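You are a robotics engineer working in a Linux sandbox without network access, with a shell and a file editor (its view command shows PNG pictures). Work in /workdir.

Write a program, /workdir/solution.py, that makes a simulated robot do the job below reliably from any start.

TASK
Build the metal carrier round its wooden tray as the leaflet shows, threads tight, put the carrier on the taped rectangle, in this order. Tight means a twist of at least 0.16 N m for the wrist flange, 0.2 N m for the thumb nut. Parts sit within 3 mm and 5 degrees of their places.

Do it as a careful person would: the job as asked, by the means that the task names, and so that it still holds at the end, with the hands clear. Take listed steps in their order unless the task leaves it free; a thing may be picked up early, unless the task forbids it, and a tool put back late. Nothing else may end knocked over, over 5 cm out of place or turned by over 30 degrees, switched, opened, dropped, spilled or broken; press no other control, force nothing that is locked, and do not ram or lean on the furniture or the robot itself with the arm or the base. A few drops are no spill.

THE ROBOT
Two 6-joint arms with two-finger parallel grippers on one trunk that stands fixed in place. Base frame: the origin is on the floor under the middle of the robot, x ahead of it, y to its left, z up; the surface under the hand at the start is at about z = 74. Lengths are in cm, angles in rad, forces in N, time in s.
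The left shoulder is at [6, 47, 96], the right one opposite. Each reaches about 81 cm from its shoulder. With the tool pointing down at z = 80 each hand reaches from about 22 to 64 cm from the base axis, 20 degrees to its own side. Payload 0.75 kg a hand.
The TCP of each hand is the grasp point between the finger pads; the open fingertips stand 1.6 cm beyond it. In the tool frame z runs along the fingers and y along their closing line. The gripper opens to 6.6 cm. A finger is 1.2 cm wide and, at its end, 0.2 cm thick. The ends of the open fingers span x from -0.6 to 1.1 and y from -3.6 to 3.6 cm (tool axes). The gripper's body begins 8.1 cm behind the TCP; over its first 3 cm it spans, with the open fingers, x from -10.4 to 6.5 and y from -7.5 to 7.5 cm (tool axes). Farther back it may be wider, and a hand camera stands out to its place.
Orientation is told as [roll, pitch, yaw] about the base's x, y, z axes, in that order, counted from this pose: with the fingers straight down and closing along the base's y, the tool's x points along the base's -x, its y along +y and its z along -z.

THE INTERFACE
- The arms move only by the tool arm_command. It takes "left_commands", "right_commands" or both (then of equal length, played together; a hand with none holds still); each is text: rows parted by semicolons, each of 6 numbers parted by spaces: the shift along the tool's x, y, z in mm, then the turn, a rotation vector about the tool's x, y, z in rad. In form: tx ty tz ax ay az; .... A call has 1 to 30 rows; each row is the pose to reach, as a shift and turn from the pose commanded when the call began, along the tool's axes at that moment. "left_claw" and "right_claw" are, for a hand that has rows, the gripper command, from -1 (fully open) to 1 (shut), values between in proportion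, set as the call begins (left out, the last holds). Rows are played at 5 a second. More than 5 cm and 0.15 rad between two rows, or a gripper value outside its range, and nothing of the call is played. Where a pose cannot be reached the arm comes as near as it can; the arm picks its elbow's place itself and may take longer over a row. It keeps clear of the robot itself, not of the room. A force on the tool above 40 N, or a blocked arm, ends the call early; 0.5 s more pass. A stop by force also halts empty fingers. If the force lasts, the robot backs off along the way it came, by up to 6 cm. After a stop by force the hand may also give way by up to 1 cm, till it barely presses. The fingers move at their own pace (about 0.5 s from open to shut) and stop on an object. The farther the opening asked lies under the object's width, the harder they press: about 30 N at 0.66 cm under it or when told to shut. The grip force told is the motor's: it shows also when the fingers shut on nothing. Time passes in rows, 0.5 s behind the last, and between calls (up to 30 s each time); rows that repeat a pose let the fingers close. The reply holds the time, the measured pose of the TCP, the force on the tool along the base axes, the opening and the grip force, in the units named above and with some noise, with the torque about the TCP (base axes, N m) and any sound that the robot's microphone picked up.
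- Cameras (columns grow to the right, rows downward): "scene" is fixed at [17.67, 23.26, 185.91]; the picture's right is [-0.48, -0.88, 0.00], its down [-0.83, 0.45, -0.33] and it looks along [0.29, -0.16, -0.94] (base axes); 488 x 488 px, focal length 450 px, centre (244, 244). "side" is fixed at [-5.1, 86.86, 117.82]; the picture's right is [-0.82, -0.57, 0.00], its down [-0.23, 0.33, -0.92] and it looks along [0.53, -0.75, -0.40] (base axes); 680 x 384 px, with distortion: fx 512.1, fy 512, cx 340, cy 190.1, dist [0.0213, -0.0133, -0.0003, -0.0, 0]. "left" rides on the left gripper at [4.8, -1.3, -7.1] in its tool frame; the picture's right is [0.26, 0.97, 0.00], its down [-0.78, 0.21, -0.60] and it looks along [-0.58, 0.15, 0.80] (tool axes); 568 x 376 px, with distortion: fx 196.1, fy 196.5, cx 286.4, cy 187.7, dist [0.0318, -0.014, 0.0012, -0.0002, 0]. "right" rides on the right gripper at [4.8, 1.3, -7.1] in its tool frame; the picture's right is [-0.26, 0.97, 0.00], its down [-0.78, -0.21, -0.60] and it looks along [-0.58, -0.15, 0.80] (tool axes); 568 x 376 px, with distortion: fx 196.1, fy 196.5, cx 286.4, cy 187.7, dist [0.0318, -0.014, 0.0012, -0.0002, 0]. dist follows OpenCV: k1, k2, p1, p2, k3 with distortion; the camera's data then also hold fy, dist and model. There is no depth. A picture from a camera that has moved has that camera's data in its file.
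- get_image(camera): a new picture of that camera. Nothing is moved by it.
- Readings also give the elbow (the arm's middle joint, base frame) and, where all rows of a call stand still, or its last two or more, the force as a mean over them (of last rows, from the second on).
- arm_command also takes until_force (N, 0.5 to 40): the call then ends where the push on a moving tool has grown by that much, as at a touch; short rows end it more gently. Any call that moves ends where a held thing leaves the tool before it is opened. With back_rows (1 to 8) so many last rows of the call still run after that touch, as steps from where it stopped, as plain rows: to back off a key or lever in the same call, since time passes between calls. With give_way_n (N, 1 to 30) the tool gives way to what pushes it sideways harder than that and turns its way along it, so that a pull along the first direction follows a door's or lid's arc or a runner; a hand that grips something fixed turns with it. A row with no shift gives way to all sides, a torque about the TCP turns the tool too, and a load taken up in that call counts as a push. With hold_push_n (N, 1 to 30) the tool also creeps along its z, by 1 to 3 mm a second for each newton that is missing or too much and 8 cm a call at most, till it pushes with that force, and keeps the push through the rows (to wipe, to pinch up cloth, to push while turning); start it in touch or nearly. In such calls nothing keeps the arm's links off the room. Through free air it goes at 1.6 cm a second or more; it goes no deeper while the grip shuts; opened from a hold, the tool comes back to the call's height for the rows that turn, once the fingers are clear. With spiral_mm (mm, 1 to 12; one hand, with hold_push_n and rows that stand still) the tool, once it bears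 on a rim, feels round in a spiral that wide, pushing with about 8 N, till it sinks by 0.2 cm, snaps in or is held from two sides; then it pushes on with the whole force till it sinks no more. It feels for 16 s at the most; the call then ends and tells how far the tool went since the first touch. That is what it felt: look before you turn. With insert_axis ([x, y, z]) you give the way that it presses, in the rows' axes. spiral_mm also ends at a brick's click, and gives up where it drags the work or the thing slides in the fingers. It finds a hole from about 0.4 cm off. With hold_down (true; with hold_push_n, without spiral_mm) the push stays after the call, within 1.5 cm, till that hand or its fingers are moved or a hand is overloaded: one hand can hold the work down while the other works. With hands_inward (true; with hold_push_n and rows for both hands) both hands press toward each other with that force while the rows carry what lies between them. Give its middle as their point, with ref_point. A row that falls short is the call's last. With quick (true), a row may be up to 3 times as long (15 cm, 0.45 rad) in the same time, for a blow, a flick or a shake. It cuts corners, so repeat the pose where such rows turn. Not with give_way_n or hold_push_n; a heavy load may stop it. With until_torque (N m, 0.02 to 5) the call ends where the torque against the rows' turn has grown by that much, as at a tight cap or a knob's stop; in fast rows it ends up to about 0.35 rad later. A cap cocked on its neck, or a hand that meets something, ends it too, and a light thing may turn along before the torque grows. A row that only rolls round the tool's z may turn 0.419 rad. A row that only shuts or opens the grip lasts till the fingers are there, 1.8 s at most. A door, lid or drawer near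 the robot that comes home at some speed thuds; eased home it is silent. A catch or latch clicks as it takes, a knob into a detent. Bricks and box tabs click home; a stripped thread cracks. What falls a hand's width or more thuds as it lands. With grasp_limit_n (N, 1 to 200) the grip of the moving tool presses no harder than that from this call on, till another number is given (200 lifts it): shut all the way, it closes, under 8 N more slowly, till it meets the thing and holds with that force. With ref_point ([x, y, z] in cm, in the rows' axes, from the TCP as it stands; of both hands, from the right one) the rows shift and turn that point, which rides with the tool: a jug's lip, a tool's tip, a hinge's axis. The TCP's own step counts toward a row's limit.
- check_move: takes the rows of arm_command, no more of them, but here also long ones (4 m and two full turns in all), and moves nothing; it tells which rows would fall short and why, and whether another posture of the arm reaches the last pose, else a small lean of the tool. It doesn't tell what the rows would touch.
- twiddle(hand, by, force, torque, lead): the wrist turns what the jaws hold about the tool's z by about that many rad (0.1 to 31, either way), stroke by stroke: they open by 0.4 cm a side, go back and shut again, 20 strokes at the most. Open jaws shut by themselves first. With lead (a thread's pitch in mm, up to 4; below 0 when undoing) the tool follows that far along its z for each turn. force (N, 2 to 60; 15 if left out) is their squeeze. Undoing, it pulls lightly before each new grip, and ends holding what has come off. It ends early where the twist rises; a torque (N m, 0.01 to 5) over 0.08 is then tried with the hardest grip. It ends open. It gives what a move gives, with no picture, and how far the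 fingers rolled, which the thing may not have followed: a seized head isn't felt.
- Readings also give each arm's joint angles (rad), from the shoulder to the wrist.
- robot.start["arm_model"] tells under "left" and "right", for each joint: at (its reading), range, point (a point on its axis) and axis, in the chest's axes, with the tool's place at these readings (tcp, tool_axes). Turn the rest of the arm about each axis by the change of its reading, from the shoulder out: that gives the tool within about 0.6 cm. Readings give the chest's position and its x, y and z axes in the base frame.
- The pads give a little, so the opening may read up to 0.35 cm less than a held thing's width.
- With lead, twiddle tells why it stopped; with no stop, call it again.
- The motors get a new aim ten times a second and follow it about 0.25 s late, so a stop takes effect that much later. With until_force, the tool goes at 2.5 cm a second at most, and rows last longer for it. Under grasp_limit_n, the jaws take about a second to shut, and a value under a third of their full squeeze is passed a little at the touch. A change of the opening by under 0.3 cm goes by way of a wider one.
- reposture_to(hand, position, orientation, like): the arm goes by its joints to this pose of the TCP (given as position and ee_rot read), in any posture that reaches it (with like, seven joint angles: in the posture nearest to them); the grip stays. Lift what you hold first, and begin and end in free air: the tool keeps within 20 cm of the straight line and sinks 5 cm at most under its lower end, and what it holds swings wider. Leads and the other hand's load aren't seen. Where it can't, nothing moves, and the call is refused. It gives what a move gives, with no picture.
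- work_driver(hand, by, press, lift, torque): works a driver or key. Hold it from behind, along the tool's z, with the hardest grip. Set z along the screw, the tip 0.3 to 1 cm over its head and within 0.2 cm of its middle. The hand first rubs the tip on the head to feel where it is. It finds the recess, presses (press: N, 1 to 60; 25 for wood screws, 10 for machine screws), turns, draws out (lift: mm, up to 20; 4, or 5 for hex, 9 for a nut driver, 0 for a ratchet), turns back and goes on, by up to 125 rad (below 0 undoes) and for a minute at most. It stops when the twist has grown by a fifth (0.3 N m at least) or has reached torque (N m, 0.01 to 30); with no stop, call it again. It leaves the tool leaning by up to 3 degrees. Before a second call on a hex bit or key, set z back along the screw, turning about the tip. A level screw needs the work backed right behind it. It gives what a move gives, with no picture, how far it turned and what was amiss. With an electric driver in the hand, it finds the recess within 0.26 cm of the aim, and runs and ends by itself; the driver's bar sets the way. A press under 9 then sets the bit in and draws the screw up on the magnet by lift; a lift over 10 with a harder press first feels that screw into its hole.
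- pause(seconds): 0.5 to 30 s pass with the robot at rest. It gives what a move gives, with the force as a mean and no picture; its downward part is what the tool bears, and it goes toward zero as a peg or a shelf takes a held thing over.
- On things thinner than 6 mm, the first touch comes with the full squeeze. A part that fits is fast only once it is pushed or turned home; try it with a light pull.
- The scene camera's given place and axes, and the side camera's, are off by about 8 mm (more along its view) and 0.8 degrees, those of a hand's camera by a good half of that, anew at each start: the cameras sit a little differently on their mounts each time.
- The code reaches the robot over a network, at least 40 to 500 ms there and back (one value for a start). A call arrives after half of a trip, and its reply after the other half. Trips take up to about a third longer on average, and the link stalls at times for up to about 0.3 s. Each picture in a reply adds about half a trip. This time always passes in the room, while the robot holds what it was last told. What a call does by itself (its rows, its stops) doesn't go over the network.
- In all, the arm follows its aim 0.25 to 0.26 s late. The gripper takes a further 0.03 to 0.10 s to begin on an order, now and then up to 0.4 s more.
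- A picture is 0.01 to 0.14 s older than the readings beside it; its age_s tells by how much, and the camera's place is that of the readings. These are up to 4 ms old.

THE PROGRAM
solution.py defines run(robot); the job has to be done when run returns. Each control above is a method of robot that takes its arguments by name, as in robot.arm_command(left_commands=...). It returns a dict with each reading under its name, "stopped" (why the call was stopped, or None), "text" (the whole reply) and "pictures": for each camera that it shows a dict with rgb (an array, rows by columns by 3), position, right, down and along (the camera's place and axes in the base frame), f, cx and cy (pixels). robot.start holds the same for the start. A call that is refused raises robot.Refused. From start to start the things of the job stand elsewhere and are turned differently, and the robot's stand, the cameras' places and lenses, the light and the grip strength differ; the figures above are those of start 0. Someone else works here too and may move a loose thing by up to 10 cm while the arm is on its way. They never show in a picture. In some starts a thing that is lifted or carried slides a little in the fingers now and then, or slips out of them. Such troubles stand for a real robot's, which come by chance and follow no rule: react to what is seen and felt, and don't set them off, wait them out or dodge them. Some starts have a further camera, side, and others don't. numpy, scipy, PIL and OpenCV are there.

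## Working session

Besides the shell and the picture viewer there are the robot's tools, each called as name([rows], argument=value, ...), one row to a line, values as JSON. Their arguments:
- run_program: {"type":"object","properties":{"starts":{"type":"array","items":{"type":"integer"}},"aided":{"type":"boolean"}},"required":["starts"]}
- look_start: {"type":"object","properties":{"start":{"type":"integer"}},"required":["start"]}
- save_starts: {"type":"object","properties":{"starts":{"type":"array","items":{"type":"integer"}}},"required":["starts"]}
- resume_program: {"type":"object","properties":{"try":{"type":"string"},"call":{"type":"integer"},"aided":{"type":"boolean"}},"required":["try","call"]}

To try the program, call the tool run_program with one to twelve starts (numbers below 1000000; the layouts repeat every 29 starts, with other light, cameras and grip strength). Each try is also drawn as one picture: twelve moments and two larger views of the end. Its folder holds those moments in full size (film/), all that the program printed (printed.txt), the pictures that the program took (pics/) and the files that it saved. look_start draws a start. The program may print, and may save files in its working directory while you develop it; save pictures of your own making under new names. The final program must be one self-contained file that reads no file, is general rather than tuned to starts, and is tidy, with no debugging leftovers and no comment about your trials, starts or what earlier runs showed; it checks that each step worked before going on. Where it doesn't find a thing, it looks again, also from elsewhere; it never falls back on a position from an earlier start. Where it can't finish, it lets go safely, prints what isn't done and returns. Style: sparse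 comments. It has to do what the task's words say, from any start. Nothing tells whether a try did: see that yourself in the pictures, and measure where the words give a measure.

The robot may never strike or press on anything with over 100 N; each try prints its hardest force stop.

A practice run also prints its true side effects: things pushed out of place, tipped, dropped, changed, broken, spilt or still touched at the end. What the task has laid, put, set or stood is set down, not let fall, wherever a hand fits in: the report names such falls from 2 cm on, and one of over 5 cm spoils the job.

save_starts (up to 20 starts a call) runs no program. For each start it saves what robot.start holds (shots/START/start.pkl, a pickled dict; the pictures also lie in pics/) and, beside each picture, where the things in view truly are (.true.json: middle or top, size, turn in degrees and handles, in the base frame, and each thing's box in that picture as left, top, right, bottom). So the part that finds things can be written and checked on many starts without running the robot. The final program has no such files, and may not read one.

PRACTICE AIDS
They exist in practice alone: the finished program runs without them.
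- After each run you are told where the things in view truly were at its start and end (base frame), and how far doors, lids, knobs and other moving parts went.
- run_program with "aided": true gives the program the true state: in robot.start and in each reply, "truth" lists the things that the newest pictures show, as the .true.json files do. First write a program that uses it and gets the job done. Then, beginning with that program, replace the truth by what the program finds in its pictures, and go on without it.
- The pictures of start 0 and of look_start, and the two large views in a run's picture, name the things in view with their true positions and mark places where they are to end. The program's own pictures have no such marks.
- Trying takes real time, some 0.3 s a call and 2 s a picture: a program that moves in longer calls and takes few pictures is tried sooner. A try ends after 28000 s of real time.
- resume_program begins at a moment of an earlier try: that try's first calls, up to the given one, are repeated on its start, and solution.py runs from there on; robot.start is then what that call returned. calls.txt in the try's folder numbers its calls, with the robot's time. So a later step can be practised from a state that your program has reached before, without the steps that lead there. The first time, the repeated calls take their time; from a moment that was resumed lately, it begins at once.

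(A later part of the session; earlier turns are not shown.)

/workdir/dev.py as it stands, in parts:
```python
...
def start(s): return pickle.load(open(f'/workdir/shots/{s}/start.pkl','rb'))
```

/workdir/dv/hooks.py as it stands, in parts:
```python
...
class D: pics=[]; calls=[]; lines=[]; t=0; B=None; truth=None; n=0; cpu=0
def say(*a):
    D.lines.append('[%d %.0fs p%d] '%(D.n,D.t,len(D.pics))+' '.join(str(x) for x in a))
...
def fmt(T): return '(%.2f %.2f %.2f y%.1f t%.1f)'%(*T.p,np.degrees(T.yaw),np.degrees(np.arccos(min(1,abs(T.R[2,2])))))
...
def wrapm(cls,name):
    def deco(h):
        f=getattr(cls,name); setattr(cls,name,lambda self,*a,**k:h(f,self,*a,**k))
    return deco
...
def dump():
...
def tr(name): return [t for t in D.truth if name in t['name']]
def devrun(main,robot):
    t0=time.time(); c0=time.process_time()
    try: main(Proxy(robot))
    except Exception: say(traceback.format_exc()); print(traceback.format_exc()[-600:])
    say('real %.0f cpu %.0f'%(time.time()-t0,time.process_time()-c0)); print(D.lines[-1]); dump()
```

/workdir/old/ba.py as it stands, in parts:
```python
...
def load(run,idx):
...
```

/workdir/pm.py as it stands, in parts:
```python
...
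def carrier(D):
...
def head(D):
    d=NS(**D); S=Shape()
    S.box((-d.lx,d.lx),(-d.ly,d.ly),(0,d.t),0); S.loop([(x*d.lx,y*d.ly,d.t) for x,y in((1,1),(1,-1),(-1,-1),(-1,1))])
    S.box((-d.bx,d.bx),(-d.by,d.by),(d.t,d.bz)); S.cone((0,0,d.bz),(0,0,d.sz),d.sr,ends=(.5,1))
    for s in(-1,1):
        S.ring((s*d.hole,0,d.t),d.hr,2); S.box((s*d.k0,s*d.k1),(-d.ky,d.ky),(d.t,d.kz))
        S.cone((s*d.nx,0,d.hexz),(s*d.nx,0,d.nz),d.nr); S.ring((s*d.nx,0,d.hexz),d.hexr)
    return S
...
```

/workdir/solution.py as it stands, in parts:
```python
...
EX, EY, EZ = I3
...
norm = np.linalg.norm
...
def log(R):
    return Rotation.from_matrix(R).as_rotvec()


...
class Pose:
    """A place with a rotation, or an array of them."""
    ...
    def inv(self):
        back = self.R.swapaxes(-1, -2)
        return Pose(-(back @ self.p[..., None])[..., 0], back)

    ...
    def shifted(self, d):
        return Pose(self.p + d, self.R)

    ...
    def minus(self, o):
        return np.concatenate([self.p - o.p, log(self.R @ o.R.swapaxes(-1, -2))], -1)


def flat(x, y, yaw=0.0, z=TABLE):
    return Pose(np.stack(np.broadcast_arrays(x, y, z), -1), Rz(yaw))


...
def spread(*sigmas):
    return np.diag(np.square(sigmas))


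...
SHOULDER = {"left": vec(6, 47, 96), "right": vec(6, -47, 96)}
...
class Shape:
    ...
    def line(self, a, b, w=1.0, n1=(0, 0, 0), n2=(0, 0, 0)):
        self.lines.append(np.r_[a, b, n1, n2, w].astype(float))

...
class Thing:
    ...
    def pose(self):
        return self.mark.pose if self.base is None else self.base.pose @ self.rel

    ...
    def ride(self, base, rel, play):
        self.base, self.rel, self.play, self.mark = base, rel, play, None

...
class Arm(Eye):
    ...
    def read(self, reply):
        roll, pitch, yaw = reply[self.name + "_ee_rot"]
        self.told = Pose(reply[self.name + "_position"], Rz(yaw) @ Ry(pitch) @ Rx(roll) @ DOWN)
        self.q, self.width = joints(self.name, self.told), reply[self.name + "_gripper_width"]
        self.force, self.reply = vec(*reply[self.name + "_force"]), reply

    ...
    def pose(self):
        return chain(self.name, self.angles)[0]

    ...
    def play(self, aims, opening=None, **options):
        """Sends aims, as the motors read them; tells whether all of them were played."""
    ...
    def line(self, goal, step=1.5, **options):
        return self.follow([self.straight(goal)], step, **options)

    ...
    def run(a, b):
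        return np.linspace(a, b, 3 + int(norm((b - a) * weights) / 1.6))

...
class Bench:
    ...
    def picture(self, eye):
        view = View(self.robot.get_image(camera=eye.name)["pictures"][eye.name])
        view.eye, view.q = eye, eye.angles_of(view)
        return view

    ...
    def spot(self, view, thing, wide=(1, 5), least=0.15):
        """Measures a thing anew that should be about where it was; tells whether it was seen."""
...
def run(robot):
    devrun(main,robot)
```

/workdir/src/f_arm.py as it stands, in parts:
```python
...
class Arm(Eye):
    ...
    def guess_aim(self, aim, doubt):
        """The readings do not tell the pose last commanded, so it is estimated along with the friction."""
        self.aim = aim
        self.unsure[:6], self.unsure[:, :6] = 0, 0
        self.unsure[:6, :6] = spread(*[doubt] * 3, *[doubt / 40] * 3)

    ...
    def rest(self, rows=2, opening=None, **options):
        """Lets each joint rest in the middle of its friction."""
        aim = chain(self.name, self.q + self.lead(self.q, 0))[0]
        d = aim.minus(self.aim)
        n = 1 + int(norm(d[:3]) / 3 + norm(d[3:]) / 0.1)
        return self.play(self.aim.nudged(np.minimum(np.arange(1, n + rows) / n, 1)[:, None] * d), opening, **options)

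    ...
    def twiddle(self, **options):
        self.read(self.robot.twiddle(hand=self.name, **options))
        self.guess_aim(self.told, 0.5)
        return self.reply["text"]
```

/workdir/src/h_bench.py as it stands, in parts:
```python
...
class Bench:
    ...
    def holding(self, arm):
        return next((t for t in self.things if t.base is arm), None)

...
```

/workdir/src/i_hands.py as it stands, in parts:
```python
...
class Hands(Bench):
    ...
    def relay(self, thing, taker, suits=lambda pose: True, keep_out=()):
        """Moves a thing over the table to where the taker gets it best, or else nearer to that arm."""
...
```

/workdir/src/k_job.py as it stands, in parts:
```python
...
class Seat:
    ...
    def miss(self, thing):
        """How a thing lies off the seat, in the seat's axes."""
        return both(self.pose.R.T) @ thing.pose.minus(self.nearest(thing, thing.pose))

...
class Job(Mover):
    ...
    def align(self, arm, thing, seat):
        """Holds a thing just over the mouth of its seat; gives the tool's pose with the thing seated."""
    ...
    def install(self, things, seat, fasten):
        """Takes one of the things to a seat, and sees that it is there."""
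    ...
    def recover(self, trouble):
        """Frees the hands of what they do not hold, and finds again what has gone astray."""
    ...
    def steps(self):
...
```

```bash
cd /workdir && cat > dv/log.py <<'EOF'
# ---- event log and snapshots
def loc(thing):
    """truth of the thing nearest to the belief, in the true carrier's frame"""
    key={'tray':'tray','plate':'plate','head':'head'}.get(thing.name,thing.name)
    L=tr(key); C=tr('carrier')
    if not L: return 'T?'
    ref=thing.pose.p if thing.known else thing.last
    t=min(L,key=lambda t:norm(np.array(t.get('centre',t.get('top')))-ref)); c=np.array(t.get('centre',t.get('top')))
    if not C: return 'T%s y%s t%s'%(c,t.get('yaw'),t.get('tilt'))
    C=C[0]; F=flat(*C['centre'][:2],np.radians(C['yaw']))@Pose((0,.7,0))
    return 'T%s y%.0f t%s'%(np.round(F.inv(c),2),(t.get('yaw',0)-C['yaw']+180)%360-180,t.get('tilt'))
def mm(m): return '[%s|%s]'%(' '.join('%.2f'%v for v in m[:3]),' '.join('%.1f'%v for v in np.degrees(m[3:])))
def ff(a): return 'w%.2f F%s'%(a.width,np.round(a.reply[a.name+'_force']))
@wrapm(Hands,'take')
def _(f,B,arm,thing,grip,*a,**k):
    say('* take',arm.name,thing.name,fmt(thing.pose),'lean%.0f skew%.0f cost%.1f'%(np.degrees(np.arcsin(grip.held.R[2,0])),np.degrees(grip.skew),grip.cost))
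    r=f(B,arm,thing,grip,*a,**k); say('  taken',ff(arm),'inhand',mm(thing.rel.minus(grip.held.inv)) if thing.period and thing.name!='cartridge' else np.round(thing.rel(grip.held(grip.pad))-grip.pad,2),loc(thing)); return r
@wrapm(Hands,'set_down')
def _(f,B,arm,target,*a,**k):
    t=B.holding(arm); r=f(B,arm,target,*a,**k); say('* set_down',t.name,fmt(target),'->',fmt(t.pose)); return r
@wrapm(Mover,'drag')
def _(f,B,path,*a,**k):
    s=B.carrier.pose; r=f(B,path,*a,**k); say('* drag',fmt(s),'for',fmt(path[-1]),'->',fmt(B.carrier.pose),[(t['centre'],t['yaw']) for t in tr('carrier')]); return r
@wrapm(Job,'sight')
def _(f,B,arm,thing,seat):
    r=f(B,arm,thing,seat); say('  sight',thing.name,mm(seat.miss(thing)),ff(arm),loc(thing)); return r
@wrapm(Job,'align')
def _(f,B,arm,thing,seat):
    r=f(B,arm,thing,seat); say('  aligned',mm(seat.miss(thing))); return r
@wrapm(Job,'lower')
def _(f,B,arm,goal,*a,**k):
    n=D.n; r=f(B,arm,goal,*a,**k); say('  lower',r,'calls',D.n-n,mm(arm.pose.minus(goal)),ff(arm)); return r
@wrapm(Job,'install')
def _(f,B,things,seat,*a):
    r=f(B,things,seat,*a); say('* installed',seat.thing.name,mm(seat.miss(seat.thing)),loc(seat.thing)); return r
@wrapm(Job,'recover')
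def _(f,B,trouble):
    tb=traceback.extract_tb(trouble.__traceback__)
    say('* TROUBLE',trouble,'<'.join(x.name for x in tb[::-1] if x.name not in('_','<lambda>'))[:90]); snap(B); return f(B,trouble)
@wrapm(Arm,'settle')
def _(f,a,goal,*x,**k):
    n=D.n; r=f(a,goal,*x,**k); say('   settle',r,D.n-n,mm(a.pose.minus(goal))); return r
class Pk(pickle.Pickler):
    def persistent_id(s,o):
        if isinstance(o,Proxy): return 'robot'
        if isinstance(o,type) and globals().get(o.__name__) is o and o.__module__==__name__: return o.__name__
def snap(B):
    for a in B.arms: a.reply={k:v for k,v in a.reply.items() if k not in('pictures','arm_model')}
    with open('snap%04d.pkl'%D.n,'wb') as f: Pk(f).dump(B)
def unsnap(path,robot):
    class Un(pickle.Unpickler):
        def persistent_load(s,p): return robot if p=='robot' else globals()[p]
    B=Un(open(path,'rb')).load(); D.B=B; D.n=int(path[-8:-4]); return B
def which(robot):
    import glob
    for f in glob.glob('/workdir/shots/*/pics/000_scene.json'):
        import json
        if norm(np.array(json.load(open(f))['position'])-robot.start['pictures']['scene']['position'])<.02: return int(f.split('/')[3])
def play_steps(B,first=0,last=99):
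    for i,(name,step) in enumerate(B.steps()):
        if first<=i<=last:
            say('* STEP',i,name); i and snap(B); step()
EOF
cat > dv/e5.py <<'EOF'
def peek(B,arm,thing,seat,tag):
    v=B.picture(arm); B.spot(v,seat.base); ok=B.spot(v,thing,least=.05); say('* ',tag,ok,mm(seat.miss(thing)),ff(arm),'tool',fmt(arm.pose),loc(thing))
def screw_on(B,arm,thing,seat):
    goal=B.align(arm,thing,seat); snap(B)
    arm.line(goal.shifted((seat.mouth-.5)*EZ),.3,free=False); peek(B,arm,thing,seat,'lowered')
    arm.play(arm.aim[None][[0,0,0]],hold_push_n=5); arm.guess_aim(arm.told,.5); peek(B,arm,thing,seat,'pushed')
    arm.play(arm.aim[None][[0,0,0]],hold_push_n=8,spiral_mm=3); arm.guess_aim(arm.told,.5); peek(B,arm,thing,seat,'spiral')
    for i in range(5):
        text=arm.twiddle(by=6.3 if i==0 else 25,force=15,torque=.3,lead=1.0)
        arm.rest(); thing.ride(seat.base,seat.base.pose.inv@thing.pose,spread(.1,.1,.3,.01,.01,.01)); peek(B,arm,thing,seat,'twiddled')
        if 'twist' in text and i and seat.miss(thing)[2]<.2: break
def click_on(B,arm,thing,seat):
    goal=B.align(arm,thing,seat); snap(B)
    arm.line(goal.shifted((seat.mouth-.5)*EZ),.3,free=False); peek(B,arm,thing,seat,'lowered')
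    arm.play(arm.aim[None][[0,0,0]],hold_push_n=20,spiral_mm=3); arm.guess_aim(arm.told,.5); peek(B,arm,thing,seat,'spiral')
    arm.line(arm.pose.shifted(.6*EZ),.3,free=False); peek(B,arm,thing,seat,'pulled')
Job.screw_on=screw_on; Job.click_on=click_on
def main(robot):
    s=which(robot); say('start',s)
    B=Job(robot); D.B=B
    if s in (14,16):
        play_steps(B,0,0)
        B.relay(B.head,B.left,lambda T:norm((T.p-SHOULDER['left'])[:2])<48) if norm((B.head.pose.p-SHOULDER['left'])[:2])>52 else None
        for things,seats,how in (([B.flange],[B.stud],B.screw_on),(B.couplers,B.nipples[:1],B.click_on)):
            try: B.install(things,seats[0],how)
            except Trouble as e: B.recover(e)
    else: play_steps(B)
EOF
cat > build.py <<'EOF'
import sys,glob
s=''.join(open(f).read() for f in sorted(glob.glob('/workdir/src/[a-l]_*.py')))
if len(sys.argv)>1: s+=open('/workdir/dv/hooks.py').read()+open('/workdir/dv/log.py').read()+open('/workdir/dv/%s.py'%sys.argv[1]).read()+'\n\ndef run(robot):\n    devrun(main,robot)\n'
compile(s,'solution.py','exec'); open('/workdir/solution.py','w').write(s); print(len(s.split('\n')),'lines')
EOF
cat shots/14/pics/000_scene.json | head -c 400; ls shots/14/pics; python build.py e5; tail -3 runs/007_start7/calls.txt | cut -c1-200; tail -2 runs/007_start7/log.txt
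```

```text
{"position": [19.65, 17.53, 191.71], "right": [-0.7613, -0.6485, 0.0], "down": [-0.6357, 0.7463, -0.1975], "along": [0.1281, -0.1503, -0.9803], "f": 466.4, "cx": 244.0, "cy": 244.0, "age_s": 0.032}000_left.json
000_left.png
000_left.true.json
000_right.json
000_right.png
000_right.true.json
000_scene.json
000_scene.png
000_scene.true.json
000_side.json
000_side.png
000_side.true.json
2222 lines
167 276.9 s arm_command
168 278.6 s pause
169 278.9 s get_image
[169 279s p50] left x [ 1.85 -0.06 -0.41 -2.79 -2.6   1.8 ] [ 0.37 -0.2  -0.35] [-0.01  0.42 -0.13] sag [ -0. -20.  -4.  18.   1.  -5.] stick [ 4. 19.  4.  4.  3.  5.]
[169 279s p50] right x [-1.96 -0.66  0.35  3.88  1.38  1.85] [-0.48  0.12  0.54] [-0.25 -0.25 -0.21] sag [ 5. -7. -3. -2.  1.  4.] stick [ 2. 17.  3.  3.  7.  3.]
```

run_program(starts=[0,4,8,12,14,16], aided=true)

```text
start 0: the program ran to its end; ended at 746 s after 394 calls; force stops 0; side effects: fr plate1 is still touched; picture: runs/008_start0/film.png
truly, at the start (base frame, cm): carrier middle [54.1, -7.6, 82.9], turned -179.0 degrees; short wooden tray middle [44.3, 31.0, 75.1], turned -81.0 degrees; inert cartridge middle [37.3, 48.4, 75.4], turned 9.0 degrees; inert cartridge middle [40.7, 48.8, 75.4], turned 9.0 degrees; inert cartridge middle [44.1, 49.2, 75.4], turned 9.0 degrees; inert cartridge middle [47.5, 49.6, 75.4], turned 9.0 degrees; inert cartridge middle [50.8, 50.0, 75.4], turned 9.0 degrees; pierced side plate middle [60.0, 34.4, 82.5], turned -1.0 degrees; pierced side plate middle [65.0, 34.4, 82.5], turned -1.0 degrees; air cylinder head middle [62.8, -31.5, 76.3], turned 17.0 degrees; thumb nut middle [46.8, 6.9, 74.7], turned -142.0 degrees; thumb nut middle [54.6, 9.2, 74.7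], turned -163.0 degrees; wrist flange middle [63.7, 46.6, 75.8], turned 170.0 degrees; blue air coupler middle [75.8, 36.5, 75.4], turned 75.0 degrees; blue air coupler middle [54.9, 16.5, 75.4], turned -84.0 degrees; taped rectangle top [47.5, -28.5, 74.0], turned -90.0 degrees
truly, at the end (base frame, cm): carrier middle [44.4, 18.6, 82.9], turned -120.0 degrees; short wooden tray middle [44.9, 18.4, 75.5], turned -120.0 degrees; inert cartridge middle [39.4, 21.8, 75.7], turned 152.0 degrees; inert cartridge middle [41.9, 20.0, 75.7], turned -27.0 degrees; inert cartridge middle [44.9, 18.5, 75.7], turned 156.0 degrees; inert cartridge middle [50.6, 15.1, 75.7], turned 153.0 degrees; inert cartridge middle [47.6, 16.7, 75.7], turned -29.0 degrees; pierced side plate middle [48.9, 25.1, 81.9], turned 60.0 degrees; pierced side plate middle [41.5, 16.5, 89.2], turned 82.0 degrees; air cylinder head middle [62.8, -31.5, 76.3], turned 17.0 degrees; thumb nut middle [35.9, 32.6, 74.7], turned 98.0 degrees; thumb nut middle [53.9, 32.2, 74.7], turned -43.0 degrees; wrist flange middle [63.7, 46.6, 75.8], turned 170.0 degrees; blue air coupler middle [75.8, 36.5, 75.4], turned 75.0 degrees; blue air coupler middle [45.9, 34.3, 75.4], turned 127.0 degrees; taped rectangle top [47.5, -28.5, 74.0], turned -90.0 degrees
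ght(arm, thing, seat)
  File "solution.py", line 2097, in <lambda>
    f=getattr(cls,name); setattr(cls,name,lambda self,*a,**k:h(f,self,*a,**k))
                                                             ~^^^^^^^^^^^^^^^
  File "solution.py", line 2154, in _
    r=f(B,arm,thing,seat); say('  sight',thing.name,mm(seat.miss(thing)),ff(arm),loc(thing)); return r
  File "solution.py", line 1938, in sight
    self.measure(view, seat.base)
    ~~~~~~~~~~~~^^^^^^^^^^^^^^^^^
  File "solution.py", line 1540, in measure
    raise Unseen(thing)
<run_path>.Unseen: the carrier is not where it should be

[394 746s p111] real 1070 cpu 61

start 4: the program ran to its end; ended at 194 s after 84 calls; force stops 0; side effects: fr tray is still touched; fr tray does not stay where it was left; picture: runs/008_start4/film.png
truly, at the start (base frame, cm): carrier middle [46.8, 5.0, 82.9], turned -90.0 degrees; short wooden tray middle [42.4, 30.8, 75.1], turned -81.0 degrees; inert cartridge middle [35.0, 49.1, 75.4], turned 10.0 degrees; inert cartridge middle [38.3, 49.6, 75.4], turned 10.0 degrees; inert cartridge middle [41.7, 50.0, 75.4], turned 10.0 degrees; inert cartridge middle [45.1, 50.5, 75.4], turned 10.0 degrees; inert cartridge middle [48.4, 51.0, 75.4], turned 10.0 degrees; pierced side plate middle [59.7, 43.3, 82.5], turned 12.0 degrees; pierced side plate middle [64.6, 44.4, 82.5], turned 12.0 degrees; air cylinder head middle [31.3, -5.1, 76.3], turned 89.0 degrees; thumb nut middle [60.6, 14.0, 74.7], turned -1.0 degrees; thumb nut middle [46.6, -21.5, 74.7], turned -11.0 degrees; wrist flange middle [65.9, 19.9, 75.8], turned 46.0 degrees; blue air coupler middle [60.3, 28.1, 75.4], turned 130.0 degrees; blue air coupler middle [62.1, -15.5, 75.4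], turned -102.0 degrees; taped rectangle top [42.5, -28.5, 74.0], turned -90.0 degrees
truly, at the end (base frame, cm): carrier middle [46.2, 7.3, 82.9], turned -82.0 degrees; short wooden tray middle [47.0, 7.3, 78.8], turned -82.0 degrees; inert cartridge middle [35.0, 49.1, 75.4], turned 10.0 degrees; inert cartridge middle [38.3, 49.6, 75.4], turned 10.0 degrees; inert cartridge middle [41.7, 50.0, 75.4], turned 10.0 degrees; inert cartridge middle [45.1, 50.5, 75.4], turned 10.0 degrees; inert cartridge middle [48.4, 51.0, 75.4], turned 10.0 degrees; pierced side plate middle [59.7, 43.3, 82.5], turned 12.0 degrees; pierced side plate middle [64.6, 44.4, 82.5], turned 12.0 degrees; air cylinder head middle [31.3, -5.1, 76.3], turned 89.0 degrees; thumb nut middle [60.6, 14.0, 74.7], turned -1.0 degrees; thumb nut middle [46.6, -21.5, 74.7], turned -11.0 degrees; wrist flange middle [65.9, 19.9, 75.8], turned 46.0 degrees; blue air coupler middle [60.3, 28.1, 75.4], turned 130.0 degrees; blue air coupler middle [62.1, -15.5, 75.4], turned -102.0 degrees; taped rectangle top [42.5, -28.5, 74.0], turned -90.0 degrees
ght(arm, thing, seat)
  File "solution.py", line 2097, in <lambda>
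    f=getattr(cls,name); setattr(cls,name,lambda self,*a,**k:h(f,self,*a,**k))
                                                             ~^^^^^^^^^^^^^^^
  File "solution.py", line 2154, in _
    r=f(B,arm,thing,seat); say('  sight',thing.name,mm(seat.miss(thing)),ff(arm),loc(thing)); return r
  File "solution.py", line 1938, in sight
    self.measure(view, seat.base)
    ~~~~~~~~~~~~^^^^^^^^^^^^^^^^^
  File "solution.py", line 1540, in measure
    raise Unseen(thing)
<run_path>.Unseen: the carrier is not where it should be

[84 193s p37] real 276 cpu 32

start 8: the program ran to its end; ended at 428 s after 152 calls; force stops 0; side effects: fr tray is still touched; picture: runs/008_start8/film.png
truly, at the start (base frame, cm): carrier middle [36.9, -11.9, 82.9], turned 91.0 degrees; short wooden tray middle [38.2, 15.4, 75.1], turned -85.0 degrees; inert cartridge middle [27.9, 45.8, 75.4], turned -8.0 degrees; inert cartridge middle [31.2, 45.1, 75.4], turned -8.0 degrees; inert cartridge middle [34.5, 44.5, 75.4], turned -8.0 degrees; inert cartridge middle [37.9, 43.9, 75.4], turned -8.0 degrees; inert cartridge middle [41.2, 43.2, 75.4], turned -8.0 degrees; pierced side plate middle [59.2, 35.8, 82.5], turned -17.0 degrees; pierced side plate middle [63.9, 34.3, 82.5], turned -17.0 degrees; air cylinder head middle [59.0, -42.9, 76.3], turned 61.0 degrees; thumb nut middle [52.3, 2.1, 74.7], turned 152.0 degrees; thumb nut middle [43.8, -29.5, 74.7], turned -25.0 degrees; wrist flange middle [54.2, 18.5, 75.8], turned -100.0 degrees; blue air coupler middle [57.9, -16.8, 75.4], turned -4.0 degrees; blue air coupler middle [62.7, 15.3, 75.4], turned -35.0 degrees; taped rectangle top [37.5, -33.5, 74.0], turned -90.0 degrees
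truly, at the end (base frame, cm): carrier middle [36.9, -11.8, 82.9], turned 90.0 degrees; short wooden tray middle [36.4, -12.1, 77.6], turned -91.0 degrees; inert cartridge middle [27.9, 45.8, 75.4], turned -8.0 degrees; inert cartridge middle [31.2, 45.1, 75.4], turned -8.0 degrees; inert cartridge middle [34.5, 44.5, 75.4], turned -8.0 degrees; inert cartridge middle [37.9, 43.9, 75.4], turned -8.0 degrees; inert cartridge middle [41.2, 43.2, 75.4], turned -8.0 degrees; pierced side plate middle [59.2, 35.8, 82.5], turned -17.0 degrees; pierced side plate middle [63.9, 34.3, 82.5], turned -17.0 degrees; air cylinder head middle [59.0, -42.9, 76.3], turned 61.0 degrees; thumb nut middle [52.3, 2.1, 74.7], turned 152.0 degrees; thumb nut middle [43.8, -29.5, 74.7], turned -25.0 degrees; wrist flange middle [54.2, 18.5, 75.8], turned -100.0 degrees; blue air coupler middle [57.9, -16.8, 75.4], turned -4.0 degrees; blue air coupler middle [62.7, 15.3, 75.4], turned -35.0 degrees; taped rectangle top [37.5, -33.5, 74.0], turned -90.0 degrees
ght(arm, thing, seat)
  File "solution.py", line 2097, in <lambda>
    f=getattr(cls,name); setattr(cls,name,lambda self,*a,**k:h(f,self,*a,**k))
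                                                             ~^^^^^^^^^^^^^^^
  File "solution.py", line 2154, in _
    r=f(B,arm,thing,seat); say('  sight',thing.name,mm(seat.miss(thing)),ff(arm),loc(thing)); return r
  File "solution.py", line 1938, in sight
    self.measure(view, seat.base)
    ~~~~~~~~~~~~^^^^^^^^^^^^^^^^^
  File "solution.py", line 1540, in measure
    raise Unseen(thing)
<run_path>.Unseen: the carrier is not where it should be

[152 427s p51] real 580 cpu 109

start 12: the program ran to its end; ended at 751 s after 350 calls; force stops 0; side effects: none; picture: runs/008_start12/film.png
truly, at the start (base frame, cm): carrier middle [40.6, -2.5, 82.9], turned -85.0 degrees; short wooden tray middle [35.0, 25.0, 75.1], turned -87.0 degrees; inert cartridge middle [28.3, 41.7, 75.4], turned 2.0 degrees; inert cartridge middle [31.7, 41.7, 75.4], turned 2.0 degrees; inert cartridge middle [35.1, 41.6, 75.4], turned 2.0 degrees; inert cartridge middle [38.5, 41.6, 75.4], turned 2.0 degrees; inert cartridge middle [41.9, 41.6, 75.4], turned 2.0 degrees; pierced side plate middle [55.0, 30.0, 82.5], turned 31.0 degrees; pierced side plate middle [59.3, 32.6, 82.5], turned 31.0 degrees; air cylinder head middle [60.1, -34.1, 76.3], turned -74.0 degrees; thumb nut middle [25.7, 6.1, 74.7], turned 64.0 degrees; thumb nut middle [23.7, -11.1, 74.7], turned -42.0 degrees; wrist flange middle [61.7, 16.6, 75.8], turned -29.0 degrees; blue air coupler middle [56.3, 13.5, 75.4], turned 171.0 degrees; blue air coupler middle [65.2, -16.1, 75.4], turned 164.0 degrees; taped rectangle top [37.5, -33.5, 74.0], turned -90.0 degrees
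truly, at the end (base frame, cm): carrier middle [33.7, 16.5, 82.9], turned -100.0 degrees; short wooden tray middle [34.4, 16.2, 75.5], turned 81.0 degrees; inert cartridge middle [28.3, 41.7, 75.4], turned 2.0 degrees; inert cartridge middle [37.9, 15.5, 75.7], turned 173.0 degrees; inert cartridge middle [34.4, 16.4, 75.7], turned -7.0 degrees; inert cartridge middle [31.0, 16.6, 75.7], turned -177.0 degrees; inert cartridge middle [27.8, 17.1, 75.7], turned -8.0 degrees; pierced side plate middle [55.0, 30.0, 82.5], turned 31.0 degrees; pierced side plate middle [59.3, 32.6, 82.5], turned 31.0 degrees; air cylinder head middle [60.1, -34.1, 76.3], turned -74.0 degrees; thumb nut middle [50.8, 19.1, 74.7], turned 64.0 degrees; thumb nut middle [23.7, -11.1, 74.7], turned -42.0 degrees; wrist flange middle [61.7, 16.6, 75.8], turned -29.0 degrees; blue air coupler middle [56.3, 13.5, 75.4], turned 171.0 degrees; blue air coupler middle [65.2, -16.1, 75.4], turned 164.0 degrees; taped rectangle top [37.5, -33.5, 74.0], turned -90.0 degrees
                                     ~^^^^^^^^^^^^^^^
  File "solution.py", line 2167, in _
    say('* TROUBLE',trouble,'<'.join(x.name for x in tb[::-1] if x.name not in('_','<lambda>'))[:90]); snap(B); return f(B,trouble)
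                                                                                                                       ~^^^^^^^^^^^
  File "solution.py", line 2013, in recover
    self.find(thing)
    ~~~~~~~~~^^^^^^^
  File "solution.py", line 1439, in find
    raise Trouble(f"the {thing.name} is nowhere to be seen")
<run_path>.Trouble: the cartridge is nowhere to be seen

[350 750s p109] real 1002 cpu 106

start 14: the program ran to its end; ended at 91 s after 39 calls; force stops 0; side effects: none; picture: runs/008_start14/film.png
truly, at the start (base frame, cm): carrier middle [41.3, -8.9, 82.9], turned -86.0 degrees; short wooden tray middle [38.1, 16.0, 75.1], turned -102.0 degrees; inert cartridge middle [25.9, 41.5, 75.4], turned 0.0 degrees; inert cartridge middle [29.3, 41.4, 75.4], turned 0.0 degrees; inert cartridge middle [32.7, 41.2, 75.4], turned 0.0 degrees; inert cartridge middle [36.1, 41.0, 75.4], turned 0.0 degrees; inert cartridge middle [39.5, 40.8, 75.4], turned 0.0 degrees; pierced side plate middle [54.6, 30.6, 82.5], turned 10.0 degrees; pierced side plate middle [59.5, 31.4, 82.5], turned 10.0 degrees; air cylinder head middle [37.5, -40.1, 76.3], turned -121.0 degrees; thumb nut middle [26.0, -16.0, 74.7], turned 126.0 degrees; thumb nut middle [60.3, -20.7, 74.7], turned -138.0 degrees; wrist flange middle [53.2, 12.2, 75.8], turned -168.0 degrees; blue air coupler middle [53.1, 41.6, 75.4], turned 54.0 degrees; blue air coupler middle [59.4, 18.5, 75.4], turned -178.0 degrees; taped rectangle top [37.5, -38.5, 74.0], turned -90.0 degrees
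truly, at the end (base frame, cm): carrier middle [41.3, -8.9, 82.9], turned -86.0 degrees; short wooden tray middle [38.1, 16.0, 75.1], turned -102.0 degrees; inert cartridge middle [25.9, 41.5, 75.4], turned 0.0 degrees; inert cartridge middle [29.3, 41.4, 75.4], turned 0.0 degrees; inert cartridge middle [32.7, 41.2, 75.4], turned 0.0 degrees; inert cartridge middle [36.1, 41.0, 75.4], turned 0.0 degrees; inert cartridge middle [39.5, 40.8, 75.4], turned 0.0 degrees; pierced side plate middle [54.6, 30.6, 82.5], turned 10.0 degrees; pierced side plate middle [59.5, 31.4, 82.5], turned 10.0 degrees; air cylinder head middle [37.5, -40.1, 76.3], turned -121.0 degrees; thumb nut middle [26.0, -16.0, 74.7], turned 126.0 degrees; thumb nut middle [60.3, -20.7, 74.7], turned -138.0 degrees; wrist flange middle [53.2, 12.2, 75.8], turned -168.0 degrees; blue air coupler middle [53.1, 41.6, 75.4], turned 54.0 degrees; blue air coupler middle [59.4, 18.5, 75.4], turned -178.0 degrees; taped rectangle top [37.5, -38.5, 74.0], turned -90.0 degrees
Traceback (most recent call last):
  File "solution.py", line 2126, in devrun
    try: main(Proxy(robot))
         ~~~~^^^^^^^^^^^^^^
  File "solution.py", line 2213, in main
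    B.relay(B.head,B.left,lambda T:norm((T.p-SHOULDER['left'])[:2])<48) if norm((B.head.pose.p-SHOULDER['left'])[:2])>52 else None
    ~~~~~~~^^^^^^^^^^^^^^^^^^^^^^^^^^^^^^^^^^^^^^^^^^^^^^^^^^^^^^^^^^^^
  File "solution.py", line 1639, in relay
    raise Trouble(f"the {thing.name} cannot be fetched")
<run_path>.Trouble: the head cannot be fetched

[39 91s p18] real 130 cpu 18

start 16: the program ran to its end; ended at 400 s after 186 calls; force stops 0; side effects: none; picture: runs/008_start16/film.png
truly, at the start (base frame, cm): carrier middle [38.3, -15.9, 82.9], turned -93.0 degrees; short wooden tray middle [36.6, 15.7, 75.1], turned -87.0 degrees; inert cartridge middle [28.9, 41.7, 75.4], turned -7.0 degrees; inert cartridge middle [32.2, 41.1, 75.4], turned -7.0 degrees; inert cartridge middle [35.6, 40.5, 75.4], turned -7.0 degrees; inert cartridge middle [38.9, 40.0, 75.4], turned -7.0 degrees; inert cartridge middle [42.3, 39.4, 75.4], turned -7.0 degrees; pierced side plate middle [52.4, 34.6, 82.5], turned -16.0 degrees; pierced side plate middle [57.2, 33.2, 82.5], turned -16.0 degrees; air cylinder head middle [58.0, -25.7, 76.3], turned -79.0 degrees; thumb nut middle [23.5, -13.7, 74.7], turned 89.0 degrees; thumb nut middle [56.0, 1.2, 74.7], turned 41.0 degrees; wrist flange middle [57.8, 14.4, 75.8], turned -133.0 degrees; blue air coupler middle [70.0, 28.9, 75.4], turned 0.0 degrees; blue air coupler middle [59.7, -11.1, 75.4], turned -150.0 degrees; taped rectangle top [37.5, -38.5, 74.0], turned -90.0 degrees
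truly, at the end (base frame, cm): carrier middle [38.3, -15.9, 82.9], turned -93.0 degrees; short wooden tray middle [36.6, 15.7, 75.1], turned -87.0 degrees; inert cartridge middle [28.9, 41.7, 75.4], turned -7.0 degrees; inert cartridge middle [32.2, 41.1, 75.4], turned -7.0 degrees; inert cartridge middle [35.6, 40.5, 75.4], turned -7.0 degrees; inert cartridge middle [38.9, 40.0, 75.4], turned -7.0 degrees; inert cartridge middle [42.3, 39.4, 75.4], turned -7.0 degrees; pierced side plate middle [52.4, 34.6, 82.5], turned -16.0 degrees; pierced side plate middle [57.2, 33.2, 82.5], turned -16.0 degrees; air cylinder head middle [58.0, -25.7, 76.3], turned -79.0 degrees; thumb nut middle [23.5, -13.7, 74.7], turned 89.0 degrees; thumb nut middle [56.0, 1.2, 74.7], turned 41.0 degrees; wrist flange middle [57.8, 14.4, 75.8], turned -133.0 degrees; blue air coupler middle [70.0, 28.9, 75.4], turned 0.0 degrees; blue air coupler middle [59.7, -11.1, 75.4], turned -150.0 degrees; taped rectangle top [37.5, -38.5, 74.0], turned -90.0 degrees
Traceback (most recent call last):
  File "solution.py", line 2126, in devrun
    try: main(Proxy(robot))
         ~~~~^^^^^^^^^^^^^^
  File "solution.py", line 2212, in main
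    play_steps(B,0,0)
    ~~~~~~~~~~^^^^^^^
  File "solution.py", line 2190, in play_steps
    say('* STEP',i,name); i and snap(B); step()
                                         ~~~~^^
  File "solution.py", line 1882, in prepare
    self.find(thing)
    ~~~~~~~~~^^^^^^^
  File "solution.py", line 1439, in find
    raise Trouble(f"the {thing.name} is nowhere to be seen")
<run_path>.Trouble: the nut is nowhere to be seen

[186 400s p81] real 492 cpu 71
```

```bash
cd /workdir && cat > lg.sh <<'EOF'
#!/bin/bash
# lg.sh RUN START [level] [from call] [to call]
f=runs/$(printf %03d $((10#$1)))_start$2/log.txt; pat='\] \*'; [ "$3" = 2 ] && pat='\] (\*|  [a-z<])'; [ "$3" = 3 ] && pat='\]'
grep -E "^\[[0-9]+ .*$pat" $f | awk -v a=${4:-0} -v b=${5:-99999} '{n=substr($1,2)+0; if(n>=a&&n<=b)print}' | sed -E 's/ +/ /g; s/\[ /[/g; s/ \]/]/g; s/74\.0[01] //g; s/ t0\.[0-2]\)/)/g; s/fit pic //' | cut -c1-${W:-190}
EOF
chmod +x lg.sh; ./lg.sh 8 0 2 | head -120
```

```text
[0 0s p0] * STEP 0 finding the parts
[42 92s p19] * STEP 1 room for the tray
[42 92s p19] * STEP 2 the tray
[42 92s p19] * take left tray (43.77 31.71 y100.1) lean45 skew0 cost1.3
[53 108s p21] taken w0.34 F[9. -7. -9.] inhand [-0.31 -0.01 0.27|0.4 -0.7 0.6] T[9.23 -39.37 3.9] y98 t1
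[56 126s p22] sight tray [0.37 -0.30 3.13|-0.7 -0.8 -0.1] w0.34 F[-12. 19. 4.] T[0.41 -0.31 4.3] y0 t1
[58 128s p23] sight tray [0.22 -0.15 2.31|0.1 -0.8 -0.0] w0.34 F[-11. 18. 5.] T[0.31 -0.21 3.6] y0 t1
[62 133s p23] aligned [0.14 -0.00 2.26|0.1 0.0 -0.2]
[68 156s p23] lower True calls 6 [0.17 -0.21 0.22|-0.4 -0.4 -0.0] w0.34 F[-12. 18. 8.]
[69 156s p24] sight tray [-0.02 0.10 0.08|0.1 -0.2 -0.0] w0.34 F[-12. 18. 8.] T[0.01 0.1 1.5] y0 t0
[73 161s p25] * installed tray [-0.04 0.12 0.05|-0.1 -0.1 -0.0] T[0.01 0.1 1.5] y0 t0
[73 161s p25] * STEP 3 room for building
[76 170s p26] * take left nut (54.60 9.99 y-0.2) lean25 skew0 cost0.5
[84 186s p28] taken w2.46 F[-3. 2. -7.] inhand [0.28 0.03 0.06] T[-0.9 -17.69 3.7] y15 t0
[92 203s p30] * set_down nut (53.50 33.00 y120.0) -> (53.39 32.95 y120.5)
[92 203s p30] * take left nut (46.93 7.52 y-0.3) lean15 skew0 cost0.2
[100 220s p32] taken w2.47 F[-2. 2. -7.] inhand [0.07 0.04 0.02] T[7.04 -15.43 3.6] y37 t0
[107 233s p34] * set_down nut (35.50 33.00 y-120.0) -> (35.50 33.01 73.98 y-119.5)
[107 233s p34] * take left coupler (54.81 17.44 y-0.0) lean15 skew0 cost0.2
[119 252s p36] taken w1.40 F[-2. 1. -8.] inhand [0.07 0.06 0.21] T[-1.22 -24.88 4.5] y96 t2
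[126 266s p38] * set_down coupler (45.50 35.00 y-150.0) -> (45.44 34.88 y-149.9)
[143 299s p43] * drag (54.42 -7.52 y-178.3) for (44.00 19.50 y-117.9) -> (44.90 18.60 73.98 y-121.2) [([44.3, 18.4, 82.9], -122.0)]
[155 323s p46] * drag (44.90 18.60 73.98 y-121.2) for (44.00 19.50 y-117.9) -> (44.72 18.91 73.97 y-119.8) [([44.1, 18.7, 82.9], -120.0)]
[155 323s p46] * STEP 4 the cartridges
[155 323s p46] * take left cartridge (46.52 50.05 75.38 y-82.4) lean0 skew0 cost0.0
[167 345s p48] taken w1.75 F[-2. -1. -9.] inhand [0.18 0.02 0.14] T[-28.46 -13.21 4.3] y129 t91
[170 354s p49] sight cartridge [0.12 -0.05 3.00|-0.0 -1.0 -0.4] w1.75 F[3. -1. 4.] T[-0.01 6.92 4.8] y-89 t91
[172 356s p50] sight cartridge [-0.01 0.15 2.15|-0.0 -1.1 -0.2] w1.75 F[5. -4. 4.] T[0.09 6.74 3.9] y-86 t91
[173 358s p50] aligned [-0.07 0.05 2.10|0.0 -0.0 0.1]
[176 364s p50] lower True calls 3 [-0.00 0.00 -0.10|-0.0 -0.0 0.1] w1.75 F[-5. 4. 6.]
[177 364s p51] sight cartridge [-0.10 0.12 -0.04|0.0 -0.2 0.1] w1.75 F[-5. 4. 6.] T[0.04 6.83 1.7] y-82 t92
[181 369s p52] * installed cartridge [-0.08 0.27 -0.04|0.0 -0.8 1.4] T[0.01 6.66 1.7] y-85 t91
[181 369s p52] * take left cartridge (50.05 50.59 75.47 y-82.6) lean0 skew0 cost0.0
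[189 386s p54] taken w1.82 F[-1. 0. -8.] inhand [0.08 0.01 0.1] T[-30.16 -11.47 4.2] y131 t91
[191 394s p55] sight cartridge [-0.02 -0.27 3.30|-0.0 -0.7 -0.1] w1.82 F[4. -2. 3.] T[0.1 3.21 5.] y91 t90
[193 396s p56] sight cartridge [0.19 -0.25 2.09|0.0 0.5 -0.0] w1.82 F[-12. 10. 2.] T[0.32 3.23 3.8] y93 t91
[195 397s p57] sight cartridge [0.19 -0.27 2.08|0.0 0.4 -0.0] w1.82 F[-15. 10. 1.] T[0.32 3.23 3.8] y92 t90
[197 399s p58] sight cartridge [0.23 -0.22 2.06|0.0 0.3 -0.1] w1.82 F[-15. 10. 2.] T[0.32 3.23 3.8] y90 t90
[199 402s p58] aligned [0.07 0.01 2.26|-0.0 -0.1 -0.2]
[202 408s p58] lower True calls 3 [0.03 -0.02 0.02|0.1 0.1 0.2] w1.82 F[-14. 10. 8.]
[203 408s p59] sight cartridge [0.21 -0.06 -0.00|-0.0 0.6 0.4] w1.82 F[-14. 10. 8.] T[0.31 3.45 1.7] y93 t91
[207 413s p60] * installed cartridge [0.24 -0.07 -0.05|-0.0 0.9 0.4] T[0.25 3.54 1.7] y93 t91
[207 413s p60] * take left cartridge (43.24 49.70 75.46 y-82.7) lean-15 skew0 cost0.2
[219 434s p62] taken w1.72 F[-3. -1. -10.] inhand [0.11 0.02 0.28] T[-26.02 -16.8 4.2] y130 t91
[222 444s p63] sight cartridge [-0.11 0.26 3.31|-0.0 -0.9 -0.2] w1.72 F[3. -2. 4.] T[0.31 -0.05 5.1] y-87 t91
[224 446s p64] sight cartridge [-0.16 0.22 2.17|0.0 -0.1 0.2] w1.72 F[-11. 9. 4.] T[0.17 -0.01 3.9] y-84 t91
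[225 448s p64] aligned [-0.03 0.07 2.12|-0.0 0.1 0.2]
[228 454s p64] lower True calls 3 [0.08 -0.02 -0.11|0.2 0.0 0.3] w1.72 F[0. -2. 8.]
[229 454s p65] sight cartridge [0.05 0.03 0.02|0.0 -0.2 0.4] w1.72 F[0. -2. 8.] T[0.02 0.24 1.7] y-84 t91
[233 459s p66] * installed cartridge [-0.09 0.07 0.03|0.0 -0.2 0.5] T[-0.02 0.11 1.7] y-86 t91
[233 459s p66] * take left cartridge (39.90 49.34 75.44 y-82.9) lean0 skew0 cost0.0
[242 476s p68] taken w1.80 F[-2. -1. -10.] inhand [0.1 0.01 0.06] T[-23.84 -19.46 4.4] y129 t90
[244 482s p69] sight cartridge [-0.11 -0.38 3.19|-0.0 -0.5 -0.3] w1.80 F[-10. 7. 2.] T[0.09 -3.56 4.9] y89 t90
[246 485s p70] sight cartridge [0.16 -0.22 2.11|-0.0 0.2 0.1] w1.80 F[-10. 7. 2.] T[0.21 -3.38 3.8] y92 t90
[247 486s p70] aligned [-0.01 -0.06 2.22|-0.0 -0.1 -0.0]
[250 492s p70] lower True calls 3 [-0.04 0.01 0.00|0.1 0.1 0.1] w1.80 F[-2. -0. 9.]
[251 492s p71] sight cartridge [0.15 -0.14 0.02|-0.0 0.3 0.1] w1.80 F[-2. -0. 9.] T[0.29 -3.32 1.7] y93 t91
[255 497s p72] * installed cartridge [0.18 -0.14 0.03|-0.0 0.8 0.3] T[0.21 -3.38 1.7] y93 t91
[255 497s p72] * take left cartridge (36.36 48.89 75.42 y-82.4) lean0 skew0 cost0.1
[263 512s p74] taken w1.72 F[-2. -1. -9.] inhand [0.06 0.01 0.15] T[-22.06 -22.24 4.4] y130 t91
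[265 518s p75] sight cartridge [-0.09 0.07 3.25|0.0 -0.7 0.2] w1.72 F[-9. 8. 0.] T[0.11 -6.7 5.] y-87 t91
[267 520s p76] sight cartridge [-0.01 0.31 2.25|-0.0 -0.1 -0.1] w1.72 F[0. -1. 4.] T[-0.1 -6.94 3.9] y-85 t91
[269 521s p77] sight cartridge [0.06 0.14 2.20|-0.0 -0.4 -0.3] w1.72 F[-10. 8. 1.] T[-0.12 -6.72 3.8] y-85 t91
[270 523s p77] aligned [0.01 -0.01 2.14|0.0 -0.0 0.1]
[273 529s p77] lower True calls 3 [0.12 -0.09 0.06|-0.3 -0.6 -0.0] w1.72 F[-1. 1. 10.]
[274 529s p78] sight cartridge [-0.05 -0.04 -0.01|0.0 -1.6 0.0] w1.72 F[-1. 1. 10.] T[-0.08 -6.58 1.7] y-87 t91
[278 534s p79] * installed cartridge [0.02 -0.27 -0.00|-0.0 -1.5 -0.8] T[-0.13 -6.67 1.7] y-88 t91
[278 534s p79] * STEP 5 the side plates
[278 534s p79] * take left plate (59.59 35.25 75.00 y0.1) lean-15 skew0 cost1.4
[285 550s p81] taken w0.32 F[-4. -1. -9.] inhand [0.15 0.05 0.03|-0.2 0.4 -0.0] T[-23.98 9.24 8.5] y119 t0
[287 557s p82] sight plate [0.08 -0.06 3.55|0.0 -0.1 -0.3] w0.32 F[2. -2. 5.] T[-8.02 -0.02 11.4] y179 t0
[289 559s p83] sight plate [0.04 -0.07 2.41|-0.0 -0.1 -0.2] w0.32 F[3. -1. 4.] T[-8.02 -0.02 10.2] y179 t0
[291 561s p83] aligned [0.07 0.03 2.50|-0.0 -0.0 0.0]
[294 568s p83] lower True calls 3 [0.08 0.08 0.02|0.0 -0.0 0.1] w0.32 F[4. -1. 16.]
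[295 568s p84] sight plate [-0.04 0.12 0.10|0.4 0.1 0.0] w0.32 F[4. -1. 16.] T[-8.07 0.07 7.9] y-180 t0
[299 573s p85] * installed plate [-0.01 0.10 0.11|0.4 0.2 -0.0] T[-8.07 0.07 7.9] y-180 t0
[299 573s p85] * take left plate (64.48 35.22 75.00 y0.3) lean-15 skew12 cost5.9
[308 590s p87] taken w0.34 F[22. -2. 3.] inhand [0.30 -0.15 -0.06|0.7 0.9 0.5] T[-25.57 9.59 10.3] y120 t14
[310 598s p88] sight plate [0.09 -0.63 3.71|-2.2 0.2 -0.2] w0.34 F[2. -2. 4.] T[8.18 -1.06 11.] y-180 t9
[313 602s p89] sight plate [0.08 -0.53 2.32|-1.7 -0.1 0.0] w0.34 F[1. -2. 3.] T[8.16 -0.84 9.6] y-180 t7
[315 604s p90] sight plate [0.05 -0.56 2.08|-2.2 0.4 -0.5] w0.34 F[10. -12. -2.] T[8.2 -0.7 9.5] y-180 t6
[317 606s p91] sight plate [0.06 -0.35 2.19|-1.4 0.2 -0.2] w0.34 F[10. -13. -2.] T[8.1 -0.53 9.7] y-180 t4
[322 612s p91] aligned [0.02 -0.08 2.43|-0.2 -0.0 0.0]
[325 625s p91] lower False calls 3 [0.22 -0.05 1.88|-0.5 -0.8 -0.1] w0.34 F[10. -11. 0.]
[327 626s p92] sight plate [0.02 -0.31 2.54|-1.5 -0.2 0.0] w0.34 F[1. 0. -9.] T[8.11 -0.75 10.] y-180 t8
[329 628s p93] sight plate [0.06 -0.58 2.38|-1.3 -0.2 0.3] w0.34 F[9. -13. -3.] T[8.11 -0.75 9.9] y-180 t7
[331 630s p94] sight plate [0.06 -0.28 2.28|-1.5 -0.1 0.2] w0.34 F[10. -12. -2.] T[8.19 -0.48 9.9] y-180 t6
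[332 631s p94] aligned [0.00 -0.07 2.37|-0.2 0.1 0.0]
[338 656s p94] lower False calls 6 [0.32 -0.12 1.52|-0.9 -1.4 -0.1] w0.34 F[11. -12. 2.]
[340 659s p95] * TROUBLE the plate is not where it should be measure<sight<align<lay<install<persist
[343 662s p96] * TROUBLE the plate is not where it should be measure<sight<align<lay<install<persist
[345 664s p97] * TROUBLE the plate is not where it should be measure<sight<align<lay<install<persist
[347 666s p98] * TROUBLE the plate is not where it should be measure<sight<align<lay<install<persist
[349 668s p99] sight plate [2.15 0.09 3.90|0.9 -4.9 0.3] w0.34 F[8. -12. -3.] T[8.12 -1.56 11.] y-179 t13
[352 672s p100] sight plate [1.53 -0.85 1.60|-4.7 -0.4 -0.3] w0.38 F[-0. -5. 5.] T[7.53 -1.55 9.9] y-180 t13
[355 676s p101] sight plate [-0.62 -0.26 2.49|-0.2 1.6 1.0] w0.35 F[2. -2. 5.] T[5.56 -1.53 10.7] y-178 t10
[358 681s p102] sight plate [-0.63 -0.06 2.53|-0.0 1.5 0.9] w0.35 F[1. -2. 4.] T[5.86 -1.24 10.6] y-179 t9
[364 690s p102] aligned [-0.25 0.02 2.49|0.0 0.2 0.1]
[367 701s p102] lower False calls 3 [0.29 -0.08 2.14|-0.7 -0.7 0.1] w0.35 F[9. -11. 0.]
[369 703s p103] sight plate [-0.65 0.18 2.70|0.4 1.7 0.9] w0.35 F[-1. 1. -10.] T[6.36 -0.72 10.8] y-180 t6
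[372 706s p104] sight plate [-0.66 0.01 2.63|0.0 1.5 1.1] w0.35 F[2. -2. 6.] T[6.69 -0.88 10.8] y179 t6
[375 711s p105] sight plate [1.32 -0.78 1.39|-4.4 0.4 -8.7] w0.35 F[1. -2. 6.] T[7.08 -0.77 10.7] y178 t6
[378 715s p106] sight plate [1.41 -0.92 1.30|-4.4 0.3 -7.8] w0.35 F[-0. -2. 4.] T[5.81 -1.16 11.7] y-174 t2
[380 720s p106] aligned [-0.06 0.00 2.42|0.1 -0.1 0.1]
[383 726s p106] lower True calls 3 [0.09 0.00 0.07|-0.2 -0.7 -0.2] w0.35 F[2. -1. 11.]
[384 726s p107] sight plate [1.32 -1.29 -1.33|-4.3 0.4 -8.0] w0.35 F[2. -1. 11.] T[4.53 -1.55 10.4] y-166 t3
[386 729s p108] sight plate [1.26 -1.40 1.25|-4.6 0.6 -8.2] w0.35 F[0. 1. -10.] T[4.44 -1.6 13.] y-166 t3
[389 733s p109] * TROUBLE the carrier is not where it should be measure<sight<align<lay<install<persist
```

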